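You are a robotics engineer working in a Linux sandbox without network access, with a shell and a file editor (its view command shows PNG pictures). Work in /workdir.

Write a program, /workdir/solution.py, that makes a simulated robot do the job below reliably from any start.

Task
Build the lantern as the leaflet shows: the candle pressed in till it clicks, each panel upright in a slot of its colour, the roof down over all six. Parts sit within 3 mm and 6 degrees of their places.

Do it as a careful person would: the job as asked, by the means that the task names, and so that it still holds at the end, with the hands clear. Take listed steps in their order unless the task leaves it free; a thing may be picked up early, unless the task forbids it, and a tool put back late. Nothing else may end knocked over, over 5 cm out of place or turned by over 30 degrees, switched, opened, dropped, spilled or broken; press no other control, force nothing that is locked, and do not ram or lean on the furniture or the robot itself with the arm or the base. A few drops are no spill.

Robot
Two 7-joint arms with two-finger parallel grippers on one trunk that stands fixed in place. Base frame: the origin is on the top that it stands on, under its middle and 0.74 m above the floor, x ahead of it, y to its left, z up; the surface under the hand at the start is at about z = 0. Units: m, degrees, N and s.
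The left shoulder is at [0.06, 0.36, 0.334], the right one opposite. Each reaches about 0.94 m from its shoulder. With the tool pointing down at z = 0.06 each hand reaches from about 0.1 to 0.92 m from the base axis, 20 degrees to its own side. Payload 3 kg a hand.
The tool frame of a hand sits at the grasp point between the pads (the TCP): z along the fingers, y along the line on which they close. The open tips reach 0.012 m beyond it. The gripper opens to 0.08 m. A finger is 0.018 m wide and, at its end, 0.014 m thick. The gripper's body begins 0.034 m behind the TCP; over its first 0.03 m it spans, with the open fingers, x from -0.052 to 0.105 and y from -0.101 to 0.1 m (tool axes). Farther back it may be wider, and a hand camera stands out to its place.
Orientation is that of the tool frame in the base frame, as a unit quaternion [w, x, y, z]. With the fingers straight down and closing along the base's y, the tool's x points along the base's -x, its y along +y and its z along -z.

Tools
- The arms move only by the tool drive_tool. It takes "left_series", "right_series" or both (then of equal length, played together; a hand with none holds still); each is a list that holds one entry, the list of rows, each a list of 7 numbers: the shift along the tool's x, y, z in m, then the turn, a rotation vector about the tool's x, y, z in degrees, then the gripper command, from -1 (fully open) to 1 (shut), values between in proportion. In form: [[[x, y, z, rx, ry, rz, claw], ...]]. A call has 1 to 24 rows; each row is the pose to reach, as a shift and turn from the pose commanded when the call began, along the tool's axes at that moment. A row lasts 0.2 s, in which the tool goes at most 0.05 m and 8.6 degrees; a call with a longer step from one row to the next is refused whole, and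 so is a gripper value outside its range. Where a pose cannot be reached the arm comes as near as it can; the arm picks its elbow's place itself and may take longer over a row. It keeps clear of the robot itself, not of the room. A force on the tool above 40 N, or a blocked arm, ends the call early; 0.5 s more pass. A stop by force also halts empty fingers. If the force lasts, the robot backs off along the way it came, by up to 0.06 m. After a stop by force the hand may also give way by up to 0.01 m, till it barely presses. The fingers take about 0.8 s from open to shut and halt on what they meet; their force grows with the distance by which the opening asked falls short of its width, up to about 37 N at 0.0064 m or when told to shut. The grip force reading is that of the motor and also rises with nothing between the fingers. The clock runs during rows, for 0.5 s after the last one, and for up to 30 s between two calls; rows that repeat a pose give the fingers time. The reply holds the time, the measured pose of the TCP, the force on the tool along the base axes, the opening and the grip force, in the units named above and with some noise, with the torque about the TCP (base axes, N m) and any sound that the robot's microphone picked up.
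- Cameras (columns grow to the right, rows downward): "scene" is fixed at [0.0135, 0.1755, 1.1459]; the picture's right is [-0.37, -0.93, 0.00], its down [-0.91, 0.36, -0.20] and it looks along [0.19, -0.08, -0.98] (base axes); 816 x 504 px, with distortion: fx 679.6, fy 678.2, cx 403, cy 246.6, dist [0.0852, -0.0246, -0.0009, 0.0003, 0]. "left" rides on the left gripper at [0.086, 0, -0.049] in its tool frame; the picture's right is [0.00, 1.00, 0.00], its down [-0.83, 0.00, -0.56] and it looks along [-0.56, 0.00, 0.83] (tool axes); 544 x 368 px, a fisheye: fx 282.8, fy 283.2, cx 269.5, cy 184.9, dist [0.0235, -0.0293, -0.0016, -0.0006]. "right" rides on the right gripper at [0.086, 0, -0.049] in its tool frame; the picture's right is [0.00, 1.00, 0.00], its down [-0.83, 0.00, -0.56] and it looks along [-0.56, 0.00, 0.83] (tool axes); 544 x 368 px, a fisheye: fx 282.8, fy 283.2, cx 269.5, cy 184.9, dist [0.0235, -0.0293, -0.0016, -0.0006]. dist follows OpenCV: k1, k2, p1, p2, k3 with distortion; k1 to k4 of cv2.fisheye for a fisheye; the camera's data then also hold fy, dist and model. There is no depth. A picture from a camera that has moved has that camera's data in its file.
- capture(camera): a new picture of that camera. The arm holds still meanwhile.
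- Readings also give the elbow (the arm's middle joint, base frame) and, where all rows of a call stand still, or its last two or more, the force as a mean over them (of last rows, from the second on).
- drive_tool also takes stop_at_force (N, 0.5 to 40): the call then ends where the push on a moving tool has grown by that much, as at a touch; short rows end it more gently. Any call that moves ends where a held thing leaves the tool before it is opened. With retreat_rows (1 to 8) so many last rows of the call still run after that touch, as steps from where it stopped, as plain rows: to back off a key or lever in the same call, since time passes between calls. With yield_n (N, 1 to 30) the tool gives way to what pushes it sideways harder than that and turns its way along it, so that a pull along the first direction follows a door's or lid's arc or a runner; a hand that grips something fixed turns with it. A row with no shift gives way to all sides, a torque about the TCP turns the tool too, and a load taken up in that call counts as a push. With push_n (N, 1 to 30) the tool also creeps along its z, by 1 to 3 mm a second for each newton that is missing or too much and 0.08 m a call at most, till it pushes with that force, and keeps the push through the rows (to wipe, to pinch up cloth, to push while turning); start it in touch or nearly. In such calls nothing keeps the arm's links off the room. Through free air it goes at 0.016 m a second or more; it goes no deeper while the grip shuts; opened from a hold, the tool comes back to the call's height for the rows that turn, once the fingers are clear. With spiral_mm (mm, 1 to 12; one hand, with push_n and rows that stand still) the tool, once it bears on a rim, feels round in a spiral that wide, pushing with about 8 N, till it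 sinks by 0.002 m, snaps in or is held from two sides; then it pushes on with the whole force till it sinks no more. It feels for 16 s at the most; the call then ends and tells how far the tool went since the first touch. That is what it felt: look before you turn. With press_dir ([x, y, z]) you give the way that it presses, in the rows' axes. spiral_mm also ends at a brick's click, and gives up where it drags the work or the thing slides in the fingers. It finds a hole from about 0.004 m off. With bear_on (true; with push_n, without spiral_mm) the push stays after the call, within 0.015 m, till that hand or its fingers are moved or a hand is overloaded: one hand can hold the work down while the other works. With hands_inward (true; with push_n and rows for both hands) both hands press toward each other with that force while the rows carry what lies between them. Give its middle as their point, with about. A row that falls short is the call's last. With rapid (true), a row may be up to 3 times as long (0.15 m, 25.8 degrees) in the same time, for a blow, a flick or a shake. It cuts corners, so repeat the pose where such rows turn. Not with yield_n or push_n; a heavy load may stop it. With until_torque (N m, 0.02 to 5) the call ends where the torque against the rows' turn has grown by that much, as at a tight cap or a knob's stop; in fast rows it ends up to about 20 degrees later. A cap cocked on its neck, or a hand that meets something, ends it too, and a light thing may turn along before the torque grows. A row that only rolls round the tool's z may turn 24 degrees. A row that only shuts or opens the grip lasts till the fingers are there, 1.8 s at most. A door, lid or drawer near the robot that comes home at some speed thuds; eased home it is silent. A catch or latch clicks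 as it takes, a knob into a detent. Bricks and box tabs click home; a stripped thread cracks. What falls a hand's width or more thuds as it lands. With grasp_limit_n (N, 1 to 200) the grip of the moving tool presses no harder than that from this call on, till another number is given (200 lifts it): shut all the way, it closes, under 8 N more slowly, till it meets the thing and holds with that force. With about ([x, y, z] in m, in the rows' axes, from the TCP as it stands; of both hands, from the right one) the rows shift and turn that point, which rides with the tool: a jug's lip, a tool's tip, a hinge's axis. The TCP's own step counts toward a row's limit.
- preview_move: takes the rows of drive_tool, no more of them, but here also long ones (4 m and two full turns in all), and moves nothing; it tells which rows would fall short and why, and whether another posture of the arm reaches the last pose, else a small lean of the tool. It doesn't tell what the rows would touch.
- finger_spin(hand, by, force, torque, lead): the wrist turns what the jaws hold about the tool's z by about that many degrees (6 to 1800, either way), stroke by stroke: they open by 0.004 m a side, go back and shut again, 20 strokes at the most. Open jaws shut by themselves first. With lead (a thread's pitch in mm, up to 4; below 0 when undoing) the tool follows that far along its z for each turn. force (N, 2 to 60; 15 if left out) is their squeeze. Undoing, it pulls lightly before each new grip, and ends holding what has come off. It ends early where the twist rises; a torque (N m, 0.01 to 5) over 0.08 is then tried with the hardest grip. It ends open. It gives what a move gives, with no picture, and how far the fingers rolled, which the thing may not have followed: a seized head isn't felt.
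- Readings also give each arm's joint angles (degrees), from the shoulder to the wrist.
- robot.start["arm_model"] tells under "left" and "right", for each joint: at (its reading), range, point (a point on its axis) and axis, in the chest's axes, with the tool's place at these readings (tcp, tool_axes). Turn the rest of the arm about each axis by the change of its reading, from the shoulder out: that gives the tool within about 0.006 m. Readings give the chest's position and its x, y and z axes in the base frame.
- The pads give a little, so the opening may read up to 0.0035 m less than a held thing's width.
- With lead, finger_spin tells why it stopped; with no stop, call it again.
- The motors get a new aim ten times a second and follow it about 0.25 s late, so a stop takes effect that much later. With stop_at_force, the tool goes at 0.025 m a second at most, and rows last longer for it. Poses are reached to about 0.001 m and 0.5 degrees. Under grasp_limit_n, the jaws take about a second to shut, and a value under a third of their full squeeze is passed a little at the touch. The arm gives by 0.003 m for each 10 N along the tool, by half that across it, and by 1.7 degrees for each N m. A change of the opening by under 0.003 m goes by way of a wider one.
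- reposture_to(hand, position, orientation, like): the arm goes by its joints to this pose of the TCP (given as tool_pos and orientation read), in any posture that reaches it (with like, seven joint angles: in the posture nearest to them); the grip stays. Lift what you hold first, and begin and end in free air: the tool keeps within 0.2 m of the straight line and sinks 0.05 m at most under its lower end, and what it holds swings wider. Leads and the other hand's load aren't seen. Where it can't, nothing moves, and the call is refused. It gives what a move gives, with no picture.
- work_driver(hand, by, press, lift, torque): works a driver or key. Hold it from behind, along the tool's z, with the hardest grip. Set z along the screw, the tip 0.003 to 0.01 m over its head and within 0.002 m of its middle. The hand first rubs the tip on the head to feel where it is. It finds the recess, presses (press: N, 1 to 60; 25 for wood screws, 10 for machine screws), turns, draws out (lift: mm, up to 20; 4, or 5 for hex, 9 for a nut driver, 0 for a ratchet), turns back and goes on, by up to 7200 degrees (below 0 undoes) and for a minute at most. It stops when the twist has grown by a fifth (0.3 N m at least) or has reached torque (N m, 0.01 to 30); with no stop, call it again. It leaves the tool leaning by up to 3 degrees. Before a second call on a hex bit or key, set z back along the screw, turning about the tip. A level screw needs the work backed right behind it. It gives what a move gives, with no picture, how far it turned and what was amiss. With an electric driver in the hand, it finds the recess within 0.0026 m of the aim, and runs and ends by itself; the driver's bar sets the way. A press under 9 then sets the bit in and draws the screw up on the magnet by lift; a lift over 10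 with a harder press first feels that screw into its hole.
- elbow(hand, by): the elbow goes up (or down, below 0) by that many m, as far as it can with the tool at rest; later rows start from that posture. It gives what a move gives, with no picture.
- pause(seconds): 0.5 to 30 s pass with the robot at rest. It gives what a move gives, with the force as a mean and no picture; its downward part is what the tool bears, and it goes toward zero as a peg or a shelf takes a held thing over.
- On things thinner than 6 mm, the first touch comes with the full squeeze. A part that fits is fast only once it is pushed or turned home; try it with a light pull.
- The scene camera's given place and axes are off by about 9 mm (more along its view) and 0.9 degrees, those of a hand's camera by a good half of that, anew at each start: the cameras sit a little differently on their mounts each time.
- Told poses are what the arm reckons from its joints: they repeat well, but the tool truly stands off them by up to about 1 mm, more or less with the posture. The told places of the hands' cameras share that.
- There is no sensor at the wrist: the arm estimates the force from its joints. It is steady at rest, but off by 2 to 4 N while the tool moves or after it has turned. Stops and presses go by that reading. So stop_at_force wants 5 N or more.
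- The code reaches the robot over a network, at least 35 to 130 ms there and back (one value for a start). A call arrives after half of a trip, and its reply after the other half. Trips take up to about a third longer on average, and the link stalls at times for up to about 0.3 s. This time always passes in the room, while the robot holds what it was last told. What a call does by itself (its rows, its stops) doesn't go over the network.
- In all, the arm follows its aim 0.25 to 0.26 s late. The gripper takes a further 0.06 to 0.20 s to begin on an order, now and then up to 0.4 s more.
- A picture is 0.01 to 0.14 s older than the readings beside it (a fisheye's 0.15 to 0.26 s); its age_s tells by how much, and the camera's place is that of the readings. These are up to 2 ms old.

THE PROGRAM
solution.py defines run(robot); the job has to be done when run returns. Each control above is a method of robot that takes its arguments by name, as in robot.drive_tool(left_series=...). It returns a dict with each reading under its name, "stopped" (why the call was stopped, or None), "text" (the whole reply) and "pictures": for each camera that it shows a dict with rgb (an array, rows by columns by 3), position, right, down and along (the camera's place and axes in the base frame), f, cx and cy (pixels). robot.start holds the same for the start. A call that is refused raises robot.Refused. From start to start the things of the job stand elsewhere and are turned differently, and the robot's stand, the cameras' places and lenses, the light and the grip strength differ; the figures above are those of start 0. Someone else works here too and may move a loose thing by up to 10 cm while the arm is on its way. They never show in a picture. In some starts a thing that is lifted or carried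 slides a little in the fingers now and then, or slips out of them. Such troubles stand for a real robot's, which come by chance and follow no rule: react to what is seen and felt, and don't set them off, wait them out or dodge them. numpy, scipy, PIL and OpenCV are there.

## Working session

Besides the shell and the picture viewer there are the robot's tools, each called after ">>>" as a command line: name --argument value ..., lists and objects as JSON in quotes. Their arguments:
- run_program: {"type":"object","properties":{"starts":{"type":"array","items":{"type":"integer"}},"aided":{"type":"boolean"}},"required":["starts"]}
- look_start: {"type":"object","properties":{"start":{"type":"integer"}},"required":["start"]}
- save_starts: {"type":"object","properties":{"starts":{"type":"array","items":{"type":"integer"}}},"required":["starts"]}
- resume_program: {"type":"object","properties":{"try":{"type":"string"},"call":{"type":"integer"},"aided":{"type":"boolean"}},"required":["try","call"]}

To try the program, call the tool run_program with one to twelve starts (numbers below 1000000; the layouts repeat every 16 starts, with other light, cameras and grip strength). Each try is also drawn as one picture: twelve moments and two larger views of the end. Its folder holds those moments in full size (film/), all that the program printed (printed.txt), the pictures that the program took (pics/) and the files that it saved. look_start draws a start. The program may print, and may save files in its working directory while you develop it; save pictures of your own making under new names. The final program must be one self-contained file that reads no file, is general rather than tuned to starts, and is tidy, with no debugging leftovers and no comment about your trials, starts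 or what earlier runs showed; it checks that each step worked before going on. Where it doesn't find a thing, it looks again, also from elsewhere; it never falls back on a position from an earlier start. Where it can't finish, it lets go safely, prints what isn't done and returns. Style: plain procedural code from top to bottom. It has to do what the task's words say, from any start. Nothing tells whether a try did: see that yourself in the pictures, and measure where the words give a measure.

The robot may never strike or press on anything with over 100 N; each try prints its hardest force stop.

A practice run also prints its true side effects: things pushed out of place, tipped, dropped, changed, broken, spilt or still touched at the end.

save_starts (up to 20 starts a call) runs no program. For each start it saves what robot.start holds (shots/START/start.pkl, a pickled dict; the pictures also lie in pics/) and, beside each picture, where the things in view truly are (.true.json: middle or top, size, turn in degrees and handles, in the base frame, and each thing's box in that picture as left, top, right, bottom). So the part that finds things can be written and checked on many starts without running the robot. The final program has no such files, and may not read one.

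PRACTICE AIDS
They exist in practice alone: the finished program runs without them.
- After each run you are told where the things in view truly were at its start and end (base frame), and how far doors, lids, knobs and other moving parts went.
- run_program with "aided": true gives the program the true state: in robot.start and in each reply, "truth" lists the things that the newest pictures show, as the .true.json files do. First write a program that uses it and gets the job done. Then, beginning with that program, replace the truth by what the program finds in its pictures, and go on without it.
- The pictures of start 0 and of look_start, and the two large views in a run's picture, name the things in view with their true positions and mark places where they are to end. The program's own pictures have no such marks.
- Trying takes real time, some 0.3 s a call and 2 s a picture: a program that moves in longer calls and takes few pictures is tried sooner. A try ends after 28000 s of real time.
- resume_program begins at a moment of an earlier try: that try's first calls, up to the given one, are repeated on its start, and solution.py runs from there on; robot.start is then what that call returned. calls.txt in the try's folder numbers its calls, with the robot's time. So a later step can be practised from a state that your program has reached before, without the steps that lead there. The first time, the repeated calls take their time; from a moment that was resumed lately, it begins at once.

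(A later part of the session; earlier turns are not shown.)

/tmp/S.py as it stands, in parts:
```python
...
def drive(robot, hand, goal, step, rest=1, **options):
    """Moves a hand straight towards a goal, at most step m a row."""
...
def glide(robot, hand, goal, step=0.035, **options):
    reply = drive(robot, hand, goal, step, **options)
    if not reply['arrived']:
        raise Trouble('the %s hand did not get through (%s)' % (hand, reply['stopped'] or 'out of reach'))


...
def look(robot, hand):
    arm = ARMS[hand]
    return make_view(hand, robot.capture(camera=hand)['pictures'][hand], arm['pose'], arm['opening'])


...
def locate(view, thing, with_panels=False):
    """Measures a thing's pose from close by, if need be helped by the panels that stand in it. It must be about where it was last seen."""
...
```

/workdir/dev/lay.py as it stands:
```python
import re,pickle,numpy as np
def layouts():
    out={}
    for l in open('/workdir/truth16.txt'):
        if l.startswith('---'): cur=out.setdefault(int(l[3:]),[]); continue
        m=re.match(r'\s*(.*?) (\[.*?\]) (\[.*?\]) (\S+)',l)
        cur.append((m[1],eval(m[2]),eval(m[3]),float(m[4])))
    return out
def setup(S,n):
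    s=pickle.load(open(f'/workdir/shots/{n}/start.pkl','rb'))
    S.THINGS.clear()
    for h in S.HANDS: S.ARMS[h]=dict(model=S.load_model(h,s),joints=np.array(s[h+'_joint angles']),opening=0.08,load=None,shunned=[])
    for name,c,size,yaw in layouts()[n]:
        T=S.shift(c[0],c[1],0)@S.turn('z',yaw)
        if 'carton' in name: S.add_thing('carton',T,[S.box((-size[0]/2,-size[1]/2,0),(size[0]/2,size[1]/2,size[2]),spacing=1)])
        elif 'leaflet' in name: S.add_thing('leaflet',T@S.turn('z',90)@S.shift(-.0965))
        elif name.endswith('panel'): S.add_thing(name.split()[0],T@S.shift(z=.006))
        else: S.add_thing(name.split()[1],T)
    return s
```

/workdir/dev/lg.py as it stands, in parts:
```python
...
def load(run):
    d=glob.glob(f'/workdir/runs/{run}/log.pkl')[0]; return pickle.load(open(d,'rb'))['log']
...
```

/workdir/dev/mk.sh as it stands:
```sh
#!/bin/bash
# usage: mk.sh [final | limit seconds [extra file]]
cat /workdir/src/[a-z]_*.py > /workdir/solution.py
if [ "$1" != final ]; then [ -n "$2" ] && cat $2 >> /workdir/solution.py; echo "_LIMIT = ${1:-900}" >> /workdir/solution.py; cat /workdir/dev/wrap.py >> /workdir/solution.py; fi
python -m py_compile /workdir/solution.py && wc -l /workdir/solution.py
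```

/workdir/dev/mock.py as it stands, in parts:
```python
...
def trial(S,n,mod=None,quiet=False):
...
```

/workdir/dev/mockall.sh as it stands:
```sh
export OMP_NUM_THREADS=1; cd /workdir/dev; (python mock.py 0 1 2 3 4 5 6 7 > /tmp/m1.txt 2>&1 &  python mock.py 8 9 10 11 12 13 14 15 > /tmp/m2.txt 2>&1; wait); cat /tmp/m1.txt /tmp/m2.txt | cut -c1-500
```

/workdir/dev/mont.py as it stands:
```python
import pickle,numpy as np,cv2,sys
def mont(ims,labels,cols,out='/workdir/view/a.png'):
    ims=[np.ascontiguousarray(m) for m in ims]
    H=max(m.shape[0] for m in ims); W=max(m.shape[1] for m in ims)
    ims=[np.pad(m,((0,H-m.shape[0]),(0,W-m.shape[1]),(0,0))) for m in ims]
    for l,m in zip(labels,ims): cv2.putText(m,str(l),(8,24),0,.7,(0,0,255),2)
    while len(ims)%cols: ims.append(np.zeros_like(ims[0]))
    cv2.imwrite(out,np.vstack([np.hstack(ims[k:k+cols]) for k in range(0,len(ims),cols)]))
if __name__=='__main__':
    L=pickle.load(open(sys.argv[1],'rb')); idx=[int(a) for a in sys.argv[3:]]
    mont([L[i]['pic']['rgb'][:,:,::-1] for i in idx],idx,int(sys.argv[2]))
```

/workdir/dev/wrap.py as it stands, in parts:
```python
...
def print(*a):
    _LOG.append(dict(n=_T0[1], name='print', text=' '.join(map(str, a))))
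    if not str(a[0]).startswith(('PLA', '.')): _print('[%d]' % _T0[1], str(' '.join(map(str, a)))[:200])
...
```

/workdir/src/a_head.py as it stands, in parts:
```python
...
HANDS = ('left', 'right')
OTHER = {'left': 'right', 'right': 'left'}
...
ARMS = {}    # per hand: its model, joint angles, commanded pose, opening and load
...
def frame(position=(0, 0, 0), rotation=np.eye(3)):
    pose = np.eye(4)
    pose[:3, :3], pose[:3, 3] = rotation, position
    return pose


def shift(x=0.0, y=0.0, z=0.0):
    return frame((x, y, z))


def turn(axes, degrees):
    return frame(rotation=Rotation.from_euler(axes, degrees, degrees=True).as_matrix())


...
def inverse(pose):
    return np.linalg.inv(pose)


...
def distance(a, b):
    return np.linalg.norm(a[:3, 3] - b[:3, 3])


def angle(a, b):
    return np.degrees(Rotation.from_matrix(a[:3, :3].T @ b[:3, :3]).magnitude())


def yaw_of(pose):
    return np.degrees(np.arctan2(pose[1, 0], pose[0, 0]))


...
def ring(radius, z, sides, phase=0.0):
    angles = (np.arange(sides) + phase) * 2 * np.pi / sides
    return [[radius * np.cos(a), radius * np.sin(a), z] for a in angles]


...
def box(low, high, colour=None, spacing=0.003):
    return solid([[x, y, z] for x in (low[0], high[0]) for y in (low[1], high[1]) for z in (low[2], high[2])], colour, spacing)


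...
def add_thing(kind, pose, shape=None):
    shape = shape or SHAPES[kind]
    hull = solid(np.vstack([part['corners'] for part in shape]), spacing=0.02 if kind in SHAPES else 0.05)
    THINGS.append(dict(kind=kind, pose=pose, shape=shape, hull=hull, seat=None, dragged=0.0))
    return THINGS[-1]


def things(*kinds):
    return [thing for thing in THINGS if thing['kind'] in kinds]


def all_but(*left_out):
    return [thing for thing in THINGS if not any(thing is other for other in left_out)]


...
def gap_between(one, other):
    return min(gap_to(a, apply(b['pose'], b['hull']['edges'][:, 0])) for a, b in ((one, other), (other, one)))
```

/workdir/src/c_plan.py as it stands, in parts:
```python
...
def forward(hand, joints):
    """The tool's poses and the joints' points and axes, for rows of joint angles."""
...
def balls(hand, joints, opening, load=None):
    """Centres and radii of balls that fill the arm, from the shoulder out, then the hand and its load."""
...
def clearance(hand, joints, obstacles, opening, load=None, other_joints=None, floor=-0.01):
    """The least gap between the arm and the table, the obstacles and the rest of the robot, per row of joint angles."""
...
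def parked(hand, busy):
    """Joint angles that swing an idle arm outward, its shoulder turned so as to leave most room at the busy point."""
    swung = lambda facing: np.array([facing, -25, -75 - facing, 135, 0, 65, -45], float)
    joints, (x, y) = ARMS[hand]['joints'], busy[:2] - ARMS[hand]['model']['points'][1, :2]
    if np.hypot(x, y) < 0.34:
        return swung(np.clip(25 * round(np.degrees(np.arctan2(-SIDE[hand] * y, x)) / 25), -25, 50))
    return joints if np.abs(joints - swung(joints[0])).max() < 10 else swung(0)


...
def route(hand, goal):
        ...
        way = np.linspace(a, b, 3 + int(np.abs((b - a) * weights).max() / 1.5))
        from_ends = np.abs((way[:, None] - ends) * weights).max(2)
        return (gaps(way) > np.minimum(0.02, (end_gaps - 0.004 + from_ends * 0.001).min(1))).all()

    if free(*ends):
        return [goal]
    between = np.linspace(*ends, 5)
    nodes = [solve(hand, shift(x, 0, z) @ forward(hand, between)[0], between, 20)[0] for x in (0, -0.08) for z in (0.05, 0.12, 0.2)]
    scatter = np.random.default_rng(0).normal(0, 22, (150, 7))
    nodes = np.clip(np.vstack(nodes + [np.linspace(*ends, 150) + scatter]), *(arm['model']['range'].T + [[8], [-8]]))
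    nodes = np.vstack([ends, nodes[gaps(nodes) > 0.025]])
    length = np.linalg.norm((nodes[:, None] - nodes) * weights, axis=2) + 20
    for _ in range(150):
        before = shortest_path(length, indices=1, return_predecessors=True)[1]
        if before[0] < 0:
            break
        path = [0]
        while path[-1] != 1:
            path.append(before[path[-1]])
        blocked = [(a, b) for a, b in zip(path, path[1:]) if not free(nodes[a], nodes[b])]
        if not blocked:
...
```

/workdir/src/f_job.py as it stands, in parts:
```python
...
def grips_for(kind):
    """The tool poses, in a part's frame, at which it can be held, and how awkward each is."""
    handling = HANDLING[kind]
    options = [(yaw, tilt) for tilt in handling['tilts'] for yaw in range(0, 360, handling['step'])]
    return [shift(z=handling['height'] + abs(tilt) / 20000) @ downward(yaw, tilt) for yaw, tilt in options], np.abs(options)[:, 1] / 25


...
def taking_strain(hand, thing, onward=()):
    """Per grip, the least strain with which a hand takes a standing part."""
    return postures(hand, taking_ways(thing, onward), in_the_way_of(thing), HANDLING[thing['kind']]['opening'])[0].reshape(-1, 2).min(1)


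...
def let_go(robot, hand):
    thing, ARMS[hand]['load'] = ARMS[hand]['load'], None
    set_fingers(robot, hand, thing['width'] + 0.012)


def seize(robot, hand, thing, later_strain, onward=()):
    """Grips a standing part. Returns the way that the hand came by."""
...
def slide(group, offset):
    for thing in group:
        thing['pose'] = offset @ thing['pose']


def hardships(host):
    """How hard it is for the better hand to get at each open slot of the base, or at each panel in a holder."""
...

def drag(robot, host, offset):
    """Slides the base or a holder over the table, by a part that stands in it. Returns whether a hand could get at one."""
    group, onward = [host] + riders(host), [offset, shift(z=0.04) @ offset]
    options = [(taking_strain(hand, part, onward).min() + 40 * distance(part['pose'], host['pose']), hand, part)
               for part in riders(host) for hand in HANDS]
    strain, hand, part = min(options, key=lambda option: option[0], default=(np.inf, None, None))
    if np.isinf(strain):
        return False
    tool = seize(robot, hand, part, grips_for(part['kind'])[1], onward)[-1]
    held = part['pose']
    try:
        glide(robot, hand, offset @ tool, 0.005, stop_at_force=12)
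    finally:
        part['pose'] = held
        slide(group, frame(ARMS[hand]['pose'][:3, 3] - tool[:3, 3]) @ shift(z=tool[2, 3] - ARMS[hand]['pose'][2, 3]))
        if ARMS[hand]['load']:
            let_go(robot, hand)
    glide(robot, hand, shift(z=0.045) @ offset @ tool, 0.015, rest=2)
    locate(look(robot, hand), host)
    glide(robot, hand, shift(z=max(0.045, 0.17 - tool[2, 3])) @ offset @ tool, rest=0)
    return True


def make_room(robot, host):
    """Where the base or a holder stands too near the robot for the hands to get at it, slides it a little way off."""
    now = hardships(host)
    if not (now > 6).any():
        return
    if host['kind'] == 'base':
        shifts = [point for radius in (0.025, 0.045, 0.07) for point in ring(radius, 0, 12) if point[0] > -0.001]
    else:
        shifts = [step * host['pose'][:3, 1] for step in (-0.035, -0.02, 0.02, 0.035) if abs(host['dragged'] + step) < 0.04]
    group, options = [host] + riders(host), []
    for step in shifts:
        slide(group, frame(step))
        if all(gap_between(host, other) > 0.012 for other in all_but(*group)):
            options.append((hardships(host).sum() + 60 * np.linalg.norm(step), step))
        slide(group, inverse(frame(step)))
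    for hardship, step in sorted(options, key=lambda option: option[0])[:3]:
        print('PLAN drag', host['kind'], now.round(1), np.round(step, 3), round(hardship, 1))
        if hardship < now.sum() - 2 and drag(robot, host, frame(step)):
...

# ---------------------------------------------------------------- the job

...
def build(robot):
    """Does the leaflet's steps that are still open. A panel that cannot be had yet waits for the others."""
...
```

```bash
cd /workdir; python - <<'E'
def sub(f,a,b):
    s=open(f).read(); assert a in s,(f,a); open(f,'w').write(s.replace(a,b,1))
sub('dev/lay.py',"    return s\n","""    for p in S.things(*S.COLOURS):
        mates=[q for q in S.things(*S.COLOURS) if q is not p and S.distance(p['pose'],q['pose'])<.09 and abs((S.inverse(p['pose'])@q['pose'])[1,3])<.005]
        if len(mates)==2 and not any(S.distance(h['pose'],p['pose'])<.02 for h in S.things('holder')): S.add_thing('holder',p['pose']@S.shift(z=-.006))
    return s
""")
f='src/f_job.py'
s=open(f).read(); i=s.index('def drag'); j=s.index('# ---------------------------------------------------------------- the job')
s=s[:i]+'''def drag(robot, host, offset):
    """Slides the base or a holder over the table, by a part that stands in it. Returns whether a hand could get at one."""
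    onward = [offset, shift(z=0.045) @ offset]
    options = [(taking_strain(hand, part, onward).min() + 40 * distance(part['pose'], host['pose']), hand, part)
               for part in riders(host) for hand in HANDS]
    strain, hand, part = min(options, key=lambda option: option[0], default=(np.inf, None, None))
    if np.isinf(strain):
        return False
    group = [host] + [rider for rider in riders(host) if rider is not part]
    tool = seize(robot, hand, part, grips_for(part['kind'])[1], onward)[-1]
    drive(robot, hand, offset @ tool, 0.005, stop_at_force=12)
    slide(group, offset)
    let_go(robot, hand)
    glide(robot, hand, shift(z=0.045) @ ARMS[hand]['pose'], 0.015, rest=2)
    locate(look(robot, hand), host)
    glide(robot, hand, shift(z=max(0, 0.17 - ARMS[hand]['pose'][2, 3])) @ ARMS[hand]['pose'], rest=0)
    return True


def make_room(robot, host):
    """Where the base or a holder stands too near the robot for the hands to get at it, slides it a little way off."""
    now, pose = hardships(host), host['pose']
    if not (now > 6).any() or host['kind'] in DRAGGED:
        return
    if host['kind'] == 'base':
        offsets = [frame(point) for radius in (0.025, 0.045, 0.07) for point in ring(radius, 0, 12) if point[0] > -0.001]
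    else:
        offsets = [pose @ shift(y=y) @ turn('z', yaw) @ inverse(pose) for y in (-0.03, -0.015, 0, 0.015, 0.03) for yaw in (0, -12, 12)]
    group, options = [host] + riders(host), []
    for offset in offsets:
        slide(group, offset)
        if all(gap_between(host, other) > 0.01 for other in all_but(*group)):
            options.append((hardships(host).sum() + 60 * distance(host['pose'], pose) + angle(host['pose'], pose) / 8, offset))
        slide(group, inverse(offset))
    for hardship, offset in sorted(options, key=lambda option: option[0])[:3]:
        if hardship < now.sum() - 2:
            print('PLAN drag', host['kind'], now.round(1), ((offset @ pose)[:2, 3] - pose[:2, 3]).round(3), round(yaw_of(offset)), round(hardship, 1))
            if drag(robot, host, offset):
                return


'''+s[j:]
s=s.replace(" or host['kind'] in DRAGGED","")
open(f,'w').write(s)
sub('src/a_head.py',", dragged=0.0","")
E
cd dev; cat > /tmp/r1.py <<'E'
import sys; sys.path.insert(0,'/workdir/dev')
from mock import *
S=build(); old=S.route
def route(hand,goal):
    try: return old(hand,goal)
    except S.Trouble:
        a=S.ARMS[hand]; o=S.ARMS[S.OTHER[hand]]; g=lambda q,**k:S.clearance(hand,np.array(q),S.all_but(a['load']),a['opening'],a['load'],**k).round(3)
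        print(hand,'from',a['joints'].round(),a['pose'][:3,3],'to',goal.round(),S.forward(hand,goal)[0][0][:3,3],'other',o['joints'].round(),o['pose'][:3,3],g(np.linspace(a['joints'],goal,9),floor=.09),g([a['joints'],goal]),a['load'] and a['load']['kind']); raise
S.route=route
for n in map(int,sys.argv[1:]): trial(S,n)
E
export OMP_NUM_THREADS=1; (python /tmp/r1.py 0 3 5 > /tmp/m1.txt 2>&1 & python /tmp/r1.py 10 11 > /tmp/m2.txt 2>&1; wait); cat /tmp/m1.txt /tmp/m2.txt | cut -c1-420
```

```text
left from [  25.  -25. -100.  135.    0.   65.  -45.] [0.222 0.745 0.193] to [ 70.  63.   0.  39.  -0.  78. -70.] [ 0.337 -0.39   0.198] other [  0. -25. -75. 135.   0.  65. -45.] [ 0.211 -0.77   0.27 ] [ 0.075  0.111  0.094 -0.069 -0.169 -0.176 -0.096  0.047  0.045] [0.105 0.045] None
left from [  25.  -25. -100.  135.    0.   65.  -45.] [0.222 0.745 0.193] to [ 70.  63.   0.  39.  -0.  78. -50.] [ 0.337 -0.39   0.198] other [  0. -25. -75. 135.   0.  65. -45.] [ 0.211 -0.77   0.27 ] [ 0.075  0.111  0.094 -0.06  -0.162 -0.173 -0.095  0.04   0.045] [0.105 0.045] None
left from [  25.  -25. -100.  135.    0.   65.  -45.] [0.222 0.745 0.193] to [ 70.  63.   0.  39.  -0.  78. -10.] [ 0.337 -0.39   0.198] other [  0. -25. -75. 135.   0.  65. -45.] [ 0.211 -0.77   0.27 ] [ 0.075  0.111  0.094 -0.045 -0.141 -0.157 -0.089  0.041  0.045] [0.105 0.045] None
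left from [  25.  -25. -100.  135.    0.   65.  -45.] [0.222 0.745 0.193] to [ 70.  63.   0.  39.  -0.  78. -30.] [ 0.337 -0.39   0.198] other [  0. -25. -75. 135.   0.  65. -45.] [ 0.211 -0.77   0.27 ] [ 0.075  0.111  0.094 -0.051 -0.152 -0.167 -0.095  0.04   0.045] [0.105 0.045] None
left from [  0. -25. -75. 135.   0.  65. -45.] [0.211 0.77  0.27 ] to [  70.   63.   -0.   40.    0.   78. -130.] [ 0.337 -0.39   0.198] other [  0. -25. -75. 135.   0.  65. -45.] [ 0.211 -0.77   0.27 ] [ 0.105  0.111  0.079 -0.091 -0.184 -0.185 -0.105  0.019  0.045] [0.105 0.045] None
0 built 8 calls 220 pics 52 clock 350 cpu 50 l1.2 {holder [ 3.5 20.   0.4] [0.03  0.001] -12 5.3} r0.7 r0.3 l3.3 r2.1 r0.5 r0.6 l1.4 l1.5 ['there is no free way for the left arm', 'there is no free way for the left arm', 'there is no free way for the left arm', 'there is no free way for the left arm', 'the left hand cannot get where it is needed', 'there is no free way for the left arm']
left from [  64.   34.   -0.   99.    0.   46. -176.] [ 0.356 -0.241  0.136] to [  0. -25. -75. 135.   0.  65. -45.] [0.211 0.77  0.27 ] other [  25.  -25. -100.  135.   -0.   65.  -45.] [ 0.223 -0.745  0.193] [ 0.034  0.013 -0.079 -0.1   -0.094 -0.021  0.111  0.109  0.105] [0.083 0.105] None
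3 built 8 calls 185 pics 44 clock 303 cpu 26 r1.3 r1.3 l0.9 l0.5 l0.5 l0.4 r0.8 r2.6 ['there is no free way for the left arm']
5 built 8 calls 210 pics 46 clock 339 cpu 30 l3.1 {holder [ 2.3 20.   5.7] [ 0.028 -0.011] 12 5.8} l0.9 l0.7 r3.7 r2.2 l1.5 l0.5 l1.8 []
right from [ 72.  36.  -2.  91.   2.  53. -26.] [0.301 0.293 0.17 ] to [  0. -25. -75. 135.   0.  65. -45.] [ 0.211 -0.77   0.27 ] other [  25.  -25. -100.  135.   -0.   65.  -45.] [0.223 0.745 0.193] [ 0.037  0.01  -0.055 -0.103 -0.078  0.012  0.113  0.11   0.105] [0.037 0.105] None
10 built 8 calls 231 pics 52 clock 380 cpu 33 r1.4 {holder [ 0.3 20.   0.2] [0.029 0.009] -12 5.2} l1.0 l1.0 r1.8 r0.7 r2.1 r1.5 l3.6 l4.9 ['there is no free way for the right arm', 'the left hand cannot get where it is needed']
left from [  57.   33.    1.   93.    8.   81. -166.] [ 0.35  -0.149  0.17 ] to [  25.  -25. -100.  135.    0.   65.  -45.] [0.223 0.745 0.192] other [  50.  -25. -125.  135.   -0.   65.  -45.] [ 0.218 -0.713  0.121] [ 0.065 -0.003 -0.045 -0.07  -0.065  0.009  0.112  0.109  0.073] [0.094 0.105] None
11 built 8 calls 204 pics 50 clock 329 cpu 28 l1.7 r0.8 r0.5 r0.4 r1.7 l0.7 l0.6 r0.8 l1.9 ['there is no free way for the left arm', 'the right hand cannot get where it is needed']
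```

```bash
cd /workdir/dev; python - <<'E'
from lib import *; from lay import *
S=build(); setup(S,0)
for f in (-25,0,25,50):
    for q in ([f,-25,-75-f,135,0,65,-45],[f,-25,-75-f,135-.55*f,0,65+.5*f,-45],[f,-25,-65-.8*f,130-.4*f,0,65+.4*f,-45]):
        T,p,a=S.forward('left',np.array(q,float)); c,r=S.balls('left',np.array(q,float),.08); c=c[0]
        print(f,np.round(q),T[0][:3,3],T[0][:3,2].round(2),'elbow',p[0,3],'x',(c[:,0]-r).min().round(2),(c[:,0]+r).max().round(2),'y',(c[:,1]+r).max().round(2),'z',(c[5:,2]-r[5:]).min().round(2))
E
```

```text
-25 [-25 -25 -50 135   0  65 -45] [0.193 0.781 0.339] [ 0.29 -0.15 -0.94] elbow [-0.044  0.381  0.643] x -0.15 0.24 y 0.89 z 0.31
-25 [-25. -25. -50. 149.   0.  52. -45.] [0.207 0.733 0.256] [ 0.28 -0.17 -0.94] elbow [-0.044  0.381  0.643] x -0.15 0.26 y 0.84 z 0.23
-25 [-25. -25. -45. 140.   0.  55. -45.] [0.236 0.773 0.327] [ 0.3  -0.06 -0.95] elbow [-0.038  0.379  0.645] x -0.15 0.28 y 0.88 z 0.31
0 [  0 -25 -75 135   0  65 -45] [0.211 0.77  0.27 ] [ 0.32 -0.33 -0.89] elbow [-0.054  0.44   0.63 ] x -0.16 0.26 y 0.9 z 0.24
0 [  0. -25. -75. 135.   0.  65. -45.] [0.211 0.77  0.27 ] [ 0.32 -0.33 -0.89] elbow [-0.054  0.44   0.63 ] x -0.16 0.26 y 0.9 z 0.24
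0 [  0. -25. -65. 130.   0.  65. -45.] [0.274 0.778 0.335] [ 0.31 -0.23 -0.92] elbow [-0.042  0.435  0.635] x -0.15 0.31 y 0.9 z 0.31
25 [  25  -25 -100  135    0   65  -45] [0.222 0.745 0.193] [ 0.27 -0.5  -0.83] elbow [-0.039  0.496  0.615] x -0.15 0.27 y 0.91 z 0.16
25 [  25.  -25. -100.  121.    0.   78.  -45.] [0.203 0.805 0.266] [ 0.27 -0.48 -0.83] elbow [-0.039  0.496  0.615] x -0.15 0.25 y 0.97 z 0.23
25 [ 25. -25. -85. 120.   0.  75. -45.] [0.31  0.779 0.327] [ 0.24 -0.4  -0.88] elbow [-0.021  0.488  0.624] x -0.12 0.35 y 0.92 z 0.3
50 [  50  -25 -125  135    0   65  -45] [0.217 0.713 0.121] [ 0.16 -0.62 -0.77] elbow [-0.002  0.539  0.601] x -0.11 0.27 y 0.91 z 0.08
50 [  50.  -25. -125.  108.    0.   90.  -45.] [0.19  0.836 0.264] [ 0.17 -0.59 -0.79] elbow [-0.002  0.539  0.601] x -0.11 0.25 y 1.03 z 0.23
50 [  50.  -25. -105.  110.    0.   85.  -45.] [0.345 0.776 0.315] [ 0.11 -0.52 -0.85] elbow [0.023 0.528 0.612] x -0.08 0.39 y 0.95 z 0.28
```

```bash
cd /workdir; python - <<'E'
def sub(f,a,b):
    s=open(f).read(); assert a in s,(f,a); open(f,'w').write(s.replace(a,b,1))
f='src/c_plan.py'
sub(f,"[facing, -25, -75 - facing, 135, 0, 65, -45], float","[facing, -25, -72 - 0.82 * facing, 133 - 0.36 * facing, 0, 65 + 0.35 * facing, -45]")
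sub(f,"""    scatter = np.random.default_rng(0).normal(0, 22, (150, 7))
    nodes = np.clip(np.vstack(nodes + [np.linspace(*ends, 150) + scatter]), *(arm['model']['range'].T + [[8], [-8]]))
    nodes = np.vstack([ends, nodes[gaps(nodes) > 0.025]])
    length = np.linalg.norm((nodes[:, None] - nodes) * weights, axis=2) + 20
""","""    nodes += [between - [0, back, 0, -back / 3, 0, 0, 0] for back in (20, 40, 60)]
    nodes += [np.linspace(*ends, 100) + np.random.default_rng(0).normal(0, 22, (100, 7))]
    nodes = np.clip(np.vstack(nodes), *(arm['model']['range'].T + [[8], [-8]]))
    nodes = np.vstack([ends, nodes[gaps(nodes) > 0.025][:70]])
    length = np.linalg.norm((nodes[:, None] - nodes) * weights, axis=2) + 20
    a, b = np.triu_indices(len(nodes), 1)
    tight = gaps((nodes[a] + nodes[b]) / 2) < np.minimum(0.02, end_gaps.min())
    length[a[tight], b[tight]] = length[b[tight], a[tight]] = np.inf
""")
E
bash dev/mockall.sh
```

```text
0 built 8 calls 201 pics 46 clock 317 cpu 34 l1.2 {holder [ 3.5 20.   0.4] [0.03  0.001] -12 5.3} r0.7 r0.3 l3.3 r2.0 r0.5 r0.6 l1.4 []
1 built 8 calls 195 pics 44 clock 318 cpu 24 r2.1 r1.6 r0.6 r3.5 l0.8 l1.3 r1.0 l1.8 []
2 built 8 calls 184 pics 44 clock 292 cpu 24 l0.4 l0.3 r1.1 r0.6 r1.1 r0.4 r1.1 l1.1 []
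3 built 8 calls 188 pics 44 clock 303 cpu 26 r1.4 r0.9 l0.9 l0.5 l0.5 l0.4 r0.9 l2.5 []
4 built 8 calls 204 pics 46 clock 323 cpu 50 r1.0 {base [ 0.8 20.   2.8  0.2  0.1  0.1] [0.045 0.   ] 0 5.0} r1.5 l1.4 r2.7 r0.4 r0.9 r0.4 l1.5 []
5 built 8 calls 206 pics 46 clock 333 cpu 32 l3.1 {holder [ 2.3 20.   5.6] [ 0.028 -0.011] 12 5.8} l0.9 l0.7 r3.8 r2.2 l1.5 l0.5 l1.8 []
6 built 8 calls 179 pics 44 clock 291 cpu 28 l0.5 l0.4 l0.4 r0.8 r0.5 r0.7 l1.2 r1.3 []
7 built 8 calls 186 pics 44 clock 304 cpu 24 l1.8 r2.5 l1.3 l1.3 l1.4 l0.8 r3.0 r1.7 []
8 built 8 calls 195 pics 46 clock 317 cpu 43 l0.6 {base [20.  20.   3.1  0.2  0.3  0.4] [0.061 0.035] 0 9.2} l1.7 l3.0 r1.7 r1.2 l0.8 l3.6 r2.9 []
9 built 8 calls 204 pics 46 clock 326 cpu 43 l0.5 {base [ 3.3  0.6  0.4  0.4 20.  20. ] [0.061 0.035] 0 10.3} r3.7 l1.1 r2.7 l0.8 l2.9 l4.8 r2.1 []
10 built 8 calls 209 pics 46 clock 345 cpu 30 r1.5 {holder [ 0.3 20.   0.2] [0.029 0.009] -12 5.2} l1.0 r1.8 r0.7 r2.1 r1.5 l3.6 l4.9 ['there is no free way for the right arm']
11 built 8 calls 190 pics 44 clock 305 cpu 25 l1.7 r0.8 r0.4 r1.7 l0.8 l0.6 r0.8 l1.9 []
12 built 8 calls 185 pics 44 clock 307 cpu 24 l0.2 l0.5 l0.4 l0.6 r3.6 l0.9 l1.6 r2.6 []
13 built 8 calls 182 pics 44 clock 289 cpu 23 l1.0 r0.8 r0.5 r1.2 l0.9 l0.5 l0.4 l2.4 []
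14 built 8 calls 188 pics 44 clock 303 cpu 23 l0.5 l0.3 l2.3 r4.5 r1.6 l1.3 l0.4 l1.8 []
15 built 8 calls 200 pics 46 clock 324 cpu 50 l1.9 {base [ 0.1  0.2  0.2  0.2  0.3 20. ] [0.039 0.022] 0 3.9} l0.3 l3.1 r1.4 r4.2 l1.4 l1.9 r2.5 []
```

```bash
cd /workdir/dev; ./mk.sh 3000
```

```text
1233 /workdir/solution.py
```

>>> run_program --starts '[9,8,0,5,4,15]' --aided true

```text
start 9: the program ran to its end; ended at 554 s after 294 calls; force stops 0; side effects: none; picture: runs/018_start9/film.png
truly, at the start (base frame, m): lantern base middle [0.175, -0.173, 0.012], turned 157.0 degrees; pink panel middle [0.177, 0.026, 0.064], turned -88.0 degrees; orange panel middle [0.171, 0.198, 0.064], turned -88.0 degrees; green panel middle [0.352, 0.261, 0.064], turned -72.0 degrees; pink panel middle [0.378, 0.179, 0.064], turned -72.0 degrees; orange panel middle [0.404, 0.097, 0.064], turned -72.0 degrees; green panel middle [0.174, 0.112, 0.064], turned -88.0 degrees; lantern roof middle [0.351, -0.458, 0.034], turned -77.0 degrees; battery candle middle [0.329, -0.05, 0.02], turned 10.0 degrees; leaflet middle [0.571, -0.136, 0.133], turned -87.0 degrees; panel holder middle [0.378, 0.179, 0.012], turned -72.0 degrees; lantern kit carton middle [0.63, -0.495, 0.075], turned -94.0 degrees; candle carton middle [0.64, 0.435, 0.035], turned -84.0 degrees; panel holder middle [0.174, 0.112, 0.012], turned -88.0 degrees
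truly, at the end (base frame, m): lantern base middle [0.234, -0.137, 0.012], turned 156.0 degrees; pink panel middle [0.213, -0.185, 0.064], turned -24.0 degrees; orange panel middle [0.203, -0.095, 0.064], turned -144.0 degrees; green panel middle [0.182, -0.143, 0.064], turned -83.0 degrees; pink panel middle [0.255, -0.088, 0.064], turned -23.0 degrees; orange panel middle [0.266, -0.179, 0.064], turned -144.0 degrees; green panel middle [0.287, -0.131, 0.064], turned -84.0 degrees; lantern roof middle [0.354, -0.462, 0.034], turned -84.0 degrees; battery candle middle [0.234, -0.137, 0.026], turned -13.0 degrees; salt cup middle [0.28, 0.9, 0.018], turned -90.0 degrees; chili cup middle [0.37, 0.885, 0.018], turned -90.0 degrees; cardamom cup middle [0.26, 0.995, 0.018], turned -90.0 degrees; panel holder middle [0.173, 0.111, 0.012], turned -89.0 degrees; turmeric cup middle [0.35, 0.975, 0.018], turned -90.0 degrees; panel holder middle [0.377, 0.179, 0.012], turned -72.0 degrees; leaflet middle [0.571, -0.136, 0.133], turned -87.0 degrees
[220] neither hand can get the roof
[251] the roof slipped out of the fingers
[274] neither hand can get the roof
[293] neither hand can get the roof
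calls 294 wall 521 began 10:25:25 built 7

start 8: the program ran to its end; ended at 450 s after 243 calls; force stops 0; side effects: none; picture: runs/018_start8/film.png
truly, at the start (base frame, m): lantern base middle [0.181, -0.156, 0.012], turned -98.0 degrees; pink panel middle [0.25, 0.039, 0.064], turned -80.0 degrees; orange panel middle [0.221, 0.209, 0.064], turned -80.0 degrees; green panel middle [0.348, 0.255, 0.064], turned -83.0 degrees; pink panel middle [0.358, 0.17, 0.064], turned -83.0 degrees; orange panel middle [0.368, 0.084, 0.064], turned -83.0 degrees; green panel middle [0.235, 0.124, 0.064], turned -80.0 degrees; lantern roof middle [0.242, -0.463, 0.034], turned 56.0 degrees; battery candle middle [0.355, -0.167, 0.02], turned -122.0 degrees; candle carton middle [0.59, 0.335, 0.035], turned -84.0 degrees; leaflet middle [0.537, -0.054, 0.133], turned -97.0 degrees; panel holder middle [0.358, 0.17, 0.012], turned -83.0 degrees; panel holder middle [0.235, 0.124, 0.012], turned -80.0 degrees
truly, at the end (base frame, m): lantern base middle [0.242, -0.121, 0.012], turned -99.0 degrees; pink panel middle [0.294, -0.129, 0.064], turned -99.0 degrees; orange panel middle [0.275, -0.08, 0.064], turned -38.0 degrees; green panel middle [0.223, -0.073, 0.064], turned -159.0 degrees; pink panel middle [0.191, -0.113, 0.064], turned -98.0 degrees; orange panel middle [0.209, -0.162, 0.064], turned -38.0 degrees; green panel middle [0.261, -0.17, 0.064], turned -159.0 degrees; lantern roof middle [0.243, -0.121, 0.147], turned 142.0 degrees; battery candle middle [0.242, -0.121, 0.026], turned -140.0 degrees; panel holder middle [0.23, 0.122, 0.012], turned -90.0 degrees; panel holder middle [0.359, 0.17, 0.012], turned -82.0 degrees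; leaflet middle [0.537, -0.054, 0.133], turned -97.0 degrees
calls 243 wall 459 began 10:25:09 built 8

start 0: the program ran to its end; ended at 269 s after 139 calls; force stops 0; side effects: lantern orange1 is still touched; picture: runs/018_start0/film.png
truly, at the start (base frame, m): lantern base middle [0.354, 0.045, 0.012], turned -178.0 degrees; pink panel middle [0.252, 0.201, 0.064], turned -88.0 degrees; orange panel middle [0.247, 0.373, 0.064], turned -88.0 degrees; green panel middle [0.374, 0.426, 0.064], turned -89.0 degrees; pink panel middle [0.376, 0.34, 0.064], turned -89.0 degrees; orange panel middle [0.378, 0.254, 0.064], turned -89.0 degrees; green panel middle [0.25, 0.287, 0.064], turned -88.0 degrees; lantern roof middle [0.337, -0.39, 0.034], turned 140.0 degrees; battery candle middle [0.157, -0.108, 0.02], turned -159.0 degrees; leaflet middle [0.603, 0.053, 0.133], turned -87.0 degrees; candle carton middle [0.64, 0.485, 0.035], turned -84.0 degrees; panel holder middle [0.376, 0.34, 0.012], turned -89.0 degrees; panel holder middle [0.25, 0.287, 0.012], turned -88.0 degrees
truly, at the end (base frame, m): lantern base middle [0.354, 0.045, 0.012], turned -178.0 degrees; pink panel middle [0.264, 0.202, 0.064], turned -100.0 degrees; orange panel middle [0.293, 0.372, 0.064], turned -100.0 degrees; green panel middle [0.374, 0.426, 0.064], turned -88.0 degrees; pink panel middle [0.376, 0.34, 0.064], turned -88.0 degrees; orange panel middle [0.245, -0.759, 0.268], turned 156.0 degrees; green panel middle [0.278, 0.287, 0.064], turned -100.0 degrees; lantern roof middle [0.337, -0.39, 0.034], turned 140.0 degrees; battery candle middle [0.354, 0.045, 0.026], turned -177.0 degrees; saffron box middle [0.2, -0.945, 0.01],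 turned -82.0 degrees; cardamom box middle [0.32, -0.965, 0.01], turned -96.0 degrees; leaflet middle [0.603, 0.053, 0.133], turned -87.0 degrees
[90] the right hand did not get through (stopped in row 2 (right hand): the force on the tool changed by as much as was asked; the commanded pose now lies on the row's line, as far along as the tool got)
[102] the left hand cannot get where it is needed
[127] the right hand did not get through (stopped in row 2 (right hand): the force on the tool changed by as much as was asked; the commanded pose now lies on the row's line, as far along as the tool got)
[138] the left hand cannot get where it is needed
calls 139 wall 271 began 10:25:08 built 1

start 5: the program ran to its end; ended at 506 s after 273 calls; force stops 0; side effects: none; picture: runs/018_start5/film.png
truly, at the start (base frame, m): lantern base middle [0.295, -0.192, 0.012], turned -87.0 degrees; pink panel middle [0.109, 0.057, 0.064], turned -111.0 degrees; orange panel middle [0.171, 0.217, 0.064], turned -111.0 degrees; green panel middle [0.39, 0.179, 0.064], turned -105.0 degrees; pink panel middle [0.368, 0.095, 0.064], turned -105.0 degrees; orange panel middle [0.347, 0.012, 0.064], turned -105.0 degrees; green panel middle [0.14, 0.137, 0.064], turned -111.0 degrees; lantern roof middle [0.29, -0.43, 0.034], turned -180.0 degrees; battery candle middle [0.083, -0.162, 0.02], turned 39.0 degrees; candle carton middle [0.59, 0.335, 0.035], turned -84.0 degrees; leaflet middle [0.556, -0.207, 0.133], turned -87.0 degrees; panel holder middle [0.368, 0.095, 0.012], turned -105.0 degrees; lantern kit carton middle [0.58, -0.595, 0.075], turned -94.0 degrees
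truly, at the end (base frame, m): lantern base middle [0.294, -0.191, 0.012], turned -87.0 degrees; pink panel middle [0.242, -0.194, 0.064], turned -87.0 degrees; orange panel middle [0.318, -0.145, 0.064], turned -27.0 degrees; green panel middle [0.323, -0.236, 0.064], turned -147.0 degrees; pink panel middle [0.347, -0.188, 0.064], turned -87.0 degrees; orange panel middle [0.271, -0.238, 0.064], turned 153.0 degrees; green panel middle [0.266, -0.148, 0.064], turned -147.0 degrees; lantern roof middle [0.295, -0.192, 0.147], turned -147.0 degrees; battery candle middle [0.294, -0.191, 0.026], turned 40.0 degrees; panel holder middle [0.368, 0.096, 0.012], turned -105.0 degrees; panel holder middle [0.166, 0.127, 0.012], turned -100.0 degrees; leaflet middle [0.556, -0.207, 0.133], turned -87.0 degrees
[43] the candle is not where it was
calls 273 wall 483 began 10:25:09 built 8

start 4: the program ran to its end; ended at 512 s after 271 calls; force stops 0; side effects: none; picture: runs/018_start4/film.png
truly, at the start (base frame, m): lantern base middle [0.186, 0.055, 0.012], turned -81.0 degrees; pink panel middle [0.232, 0.22, 0.064], turned -114.0 degrees; orange panel middle [0.303, 0.377, 0.064], turned -114.0 degrees; green panel middle [0.399, 0.311, 0.064], turned -79.0 degrees; pink panel middle [0.416, 0.227, 0.064], turned -79.0 degrees; orange panel middle [0.432, 0.143, 0.064], turned -79.0 degrees; green panel middle [0.267, 0.298, 0.064], turned -114.0 degrees; lantern roof middle [0.312, -0.322, 0.034], turned -147.0 degrees; battery candle middle [0.417, -0.058, 0.02], turned -47.0 degrees; leaflet middle [0.59, -0.001, 0.133], turned -89.0 degrees; candle carton middle [0.64, 0.485, 0.035], turned -84.0 degrees; panel holder middle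 [0.416, 0.227, 0.012], turned -79.0 degrees; panel holder middle [0.267, 0.298, 0.012], turned -114.0 degrees
truly, at the end (base frame, m): lantern base middle [0.231, 0.054, 0.012], turned -82.0 degrees; pink panel middle [0.283, 0.061, 0.064], turned 98.0 degrees; orange panel middle [0.211, 0.005, 0.064], turned 158.0 degrees; green panel middle [0.263, 0.012, 0.064], turned -142.0 degrees; pink panel middle [0.179, 0.046, 0.064], turned -82.0 degrees; orange panel middle [0.251, 0.102, 0.064], turned -22.0 degrees; green panel middle [0.198, 0.095, 0.064], turned -142.0 degrees; lantern roof middle [0.23, 0.054, 0.147], turned 158.0 degrees; battery candle middle [0.231, 0.054, 0.026], turned -28.0 degrees; saffron box middle [0.2, -0.945, 0.01], turned -82.0 degrees; cardamom box middle [0.32, -0.965, 0.01], turned -96.0 degrees; panel holder middle [0.267, 0.298, 0.012], turned -114.0 degrees; panel holder middle [0.418, 0.227, 0.012], turned -70.0 degrees
[218] neither hand can get the roof
calls 271 wall 512 began 10:25:04 built 8

start 15: the program ran to its end; ended at 239 s after 125 calls; force stops 0; side effects: lantern orange0 is still touched; picture: runs/018_start15/film.png
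truly, at the start (base frame, m): lantern base middle [0.29, -0.243, 0.012], turned -166.0 degrees; pink panel middle [0.157, -0.073, 0.064], turned -77.0 degrees; orange panel middle [0.117, 0.094, 0.064], turned -77.0 degrees; green panel middle [0.268, 0.185, 0.064], turned -71.0 degrees; pink panel middle [0.296, 0.104, 0.064], turned -71.0 degrees; orange panel middle [0.324, 0.023, 0.064], turned -71.0 degrees; green panel middle [0.137, 0.01, 0.064], turned -77.0 degrees; lantern roof middle [0.221, -0.515, 0.034], turned 33.0 degrees; battery candle middle [0.132, -0.223, 0.02], turned 129.0 degrees; candle carton middle [0.59, 0.285, 0.035], turned -84.0 degrees; lantern kit carton middle [0.58, -0.645, 0.075], turned -94.0 degrees; leaflet middle [0.554, -0.218, 0.133], turned -89.0 degrees; panel holder middle [0.296, 0.104, 0.012], turned -71.0 degrees
truly, at the end (base frame, m): lantern base middle [0.33, -0.221, 0.012], turned -166.0 degrees; pink panel middle [0.158, -0.073, 0.064], turned -76.0 degrees; orange panel middle [0.248, -0.767, 0.282], turned -29.0 degrees; green panel middle [0.268, 0.185, 0.064], turned -71.0 degrees; pink panel middle [0.296, 0.104, 0.064], turned -71.0 degrees; orange panel middle [0.324, 0.023, 0.064], turned -71.0 degrees; green panel middle [0.138, 0.011, 0.064], turned -76.0 degrees; lantern roof middle [0.221, -0.515, 0.034], turned 33.0 degrees; battery candle middle [0.33, -0.221, 0.026], turned -177.0 degrees; panel holder middle [0.296, 0.104, 0.012], turned -71.0 degrees; panel holder middle [0.138, 0.011, 0.012], turned -76.0 degrees; leaflet middle [0.554, -0.218, 0.133], turned -89.0 degrees; lantern kit carton middle [0.58, -0.645, 0.075], turned -94.0 degrees
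[92] the right arm refused to move: it found no way there; nothing moved
[93] the right arm refused to move: it found no way there; nothing moved
[94] the right arm refused to move: it found no way there; nothing moved
[95] the right arm refused to move: it found no way there; nothing moved
[95] the right hand cannot get where it is needed
[98] the right arm refused to move: it found no way there; nothing moved
[102] the right arm refused to move: it found no way there; nothing moved
[104] there is no free way for the right arm
[104] the left hand cannot get where it is needed
[104] there is no free way for the right arm
[108] the right arm refused to move: it found no way there; nothing moved
[111] the left arm refused to move: it found no way there; nothing moved
[114] there is no free way for the right arm
[114] the left hand cannot get where it is needed
[114] there is no free way for the right arm
[114] there is no free way for the left arm
[124] the left hand cannot get where it is needed
calls 125 wall 258 began 10:25:23 built 1
```

```bash
cd /workdir/dev; python lg.py 018_start0 83 103 | cut -c1-330; echo; python lg.py 018_start15 84 99 | cut -c1-330; python - <<'E'
from lg import *
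L=load('018_start15')
for e in L:
    if 88<=e['n']<=98 and e['name']=='reposture_to': print(e['n'],np.round(e['args']['like']),np.round(e['args']['position'],3),e.get('reply',{}).get('right_joint angles'),e.get('reply',{}).get('left_joint angles'))
    if 88<=e['n']<=98 and e['name']=='drive_tool': print(e['n'],e.get('reply',{}).get('right_joint angles'))
E
```

```text
83 drive r [0.3783, 0.2555, 0.1079] F [-1.3, 0.8, 1.5] op 0.0034 t 166.0  
84 drive r [0.3778, 0.2553, 0.1367] F [-2.6, 0.3, 2.8] op 0.0032 t 167.3  
85 drive r [0.3503, 0.2533, 0.2462] F [-0.8, 0.2, 2.4] op 0.0032 t 168.9  
86 repos r [0.4243, 0.0068, 0.2462] F [-1.8, 0.3, 1.1] op 0.0032 t 171.1  
87 drive r [0.4237, 0.0071, 0.1516] F [0.0, 0.8, 2.8] op 0.0032 t 175.9  
88 capture right
88    fit ['orange'] [423.2   7.5  50.6] 62.4 d [-0.   0.4  0. ] [0. 0. 0.] [0.84]
88    >> .held orange [-0.0032  0.0004 -0.0033] 1.834044565289468 0.9940765321254729
88    fit ['base'] [353.   45.2   0. ] 2.6 d [-0.1  0.6  0. ] [0.  0.  0.4] [0.65]
89 drive r [0.3997, 0.0221, 0.1403] F [2.1, -0.2, -1.4] op 0.0032 t 178.1  
90 drive r [0.3993, 0.0209, 0.1361] F [-1.2, -0.8, -0.7] op 0.0032 t 179.2 stopped in row 2 (right hand): the force on the tool changed by as much as was asked; the commanded pose now lies on the row's line, as far along as the tool got stopped in row 2 (right hand): the force on the tool changed by as much as was asked; the com
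90    >> the right hand did not get through (stopped in row 2 (right hand): the force on the tool changed by as much as was asked; the commanded pose now lies on the row's line, as far along as the tool got)
91 drive l [0.2618, 0.7812, 0.3203] F [-0.6, 0.0, 1.7] op 0.0498 t 180.6  
92 drive r [0.3998, 0.021, 0.3205] F [-0.8, 0.4, -0.4] op 0.0032 t 182.5  
93 drive l [0.2609, 0.7814, 0.3197] F [0.0, -0.3, 1.0] op 0.0796 t 184.5  
94 repos r [0.5355, -0.4591, 0.6369] F [-0.8, 0.8, -0.9] op 0.0032 t 187.5  
95 repos r [0.2292, -0.7767, 0.291] F [0.5, -1.6, -3.4] op 0.0032 t 189.5  
96 repos l [0.3357, 0.658, 0.3765] F [0.3, 0.6, 1.2] op 0.0796 t 191.6  
97 repos l [0.3597, 0.5398, 0.3598] F [-1.8, 0.3, 1.7] op 0.0796 t 193.6  
98 capture left
99 repos l [0.3797, 0.2194, 0.3597] F [-1.0, 0.2, 1.6] op 0.0796 t 195.9  
100 capture left
101 repos l [0.2998, -0.0404, 0.3594] F [-0.1, 0.5, -0.6] op 0.0796 t 197.8  
102 capture left
102    >> the left hand cannot get where it is needed
103 drive r [0.2295, -0.7775, 0.3215] F [-0.3, -1.6, -2.9] op 0.0032 t 199.8  

84 drive r [0.1453, 0.1002, 0.1525] F [1.1, 0.4, -0.2] op 0.0237 t 178.0  
85 capture right
85    fit ['orange'] [116.7  92.4   5.9] 104.0 d [-0.9 -1.3  0. ] [-1.4  0.1 -0.5] [0.84]
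86 drive r [0.1175, 0.0928, 0.1374] F [-0.5, -0.9, -0.1] op 0.0237 t 180.2  
87 drive r [0.1169, 0.0925, 0.1071] F [1.0, 1.0, -1.5] op 0.0237 t 182.1  
88 drive r [0.1169, 0.0924, 0.107] F [1.0, 1.0, -1.0] op 0.0036 t 183.3  
89 drive r [0.1169, 0.0923, 0.1373] F [1.7, 0.6, 0.6] op 0.0036 t 184.7  
90 drive r [0.1435, 0.0992, 0.2471] F [-0.4, 0.3, 1.9] op 0.0036 t 186.2  
91 repos r [0.2191, 0.2546, 0.375] F [2.0, 0.3, 1.0] op 0.0036 t 188.6  
92 reposture_to REFUSED it found no way there; nothing moved
92    >> the right arm refused to move: it found no way there; nothing moved
93 reposture_to REFUSED it found no way there; nothing moved
93    >> the right arm refused to move: it found no way there; nothing moved
94 reposture_to REFUSED it found no way there; nothing moved
94    >> the right arm refused to move: it found no way there; nothing moved
95 reposture_to REFUSED it found no way there; nothing moved
95    >> the right arm refused to move: it found no way there; nothing moved
95    >> the right hand cannot get where it is needed
96 drive l [0.2908, 0.782, 0.3196] F [4.2, -2.1, 6.8] op 0.0501 t 191.0  
97 drive l [0.2907, 0.782, 0.3196] F [4.1, -2.2, 6.9] op 0.08 t 192.2  
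98 reposture_to REFUSED it found no way there; nothing moved
98    >> the right arm refused to move: it found no way there; nothing moved
99 repos l [0.348, 0.6548, 0.3875] F [2.3, -2.8, 5.3] op 0.08 t 195.0  
88 [8.8, 26.7, 63.3, 146.8, -58.3, 21.4, -161.1]
89 [-1.6, 24.4, 75.3, 148.5, -49.2, 23.9, -168.0]
90 [-28.7, 33.7, 106.5, 144.5, -42.5, 44.2, -175.0]
91 [  -7.   18.   78.  131.  -41.   -7. -179.] [0.219 0.255 0.375] [-7.5, 17.8, 77.2, 130.2, -46.3, -6.3, -173.9] [48.0, -26.9, -110.4, 115.1, -1.8, 82.4, -43.3]
92 [   7.   -2.   39.  142.  -28.   24. -110.] [0.427 0.011 0.232] None None
93 [-11. -26.  33. 154.   7.  54. -59.] [ 0.406 -0.243  0.247] None None
94 [  23.   -3.   23.  142.  -35.   26. -104.] [0.432 0.009 0.248] None None
95 [-19. -29.  42. 154.  13.  55. -64.] [ 0.406 -0.243  0.247] None None
96 [-7.6, 17.9, 77.4, 130.1, -46.4, -6.1, -173.9]
97 [-7.6, 17.9, 77.4, 130.1, -46.4, -6.1, -173.9]
98 [  3. -26.  31.  94. -47.  34. -79.] [ 0.438 -0.008  0.898] None None
```

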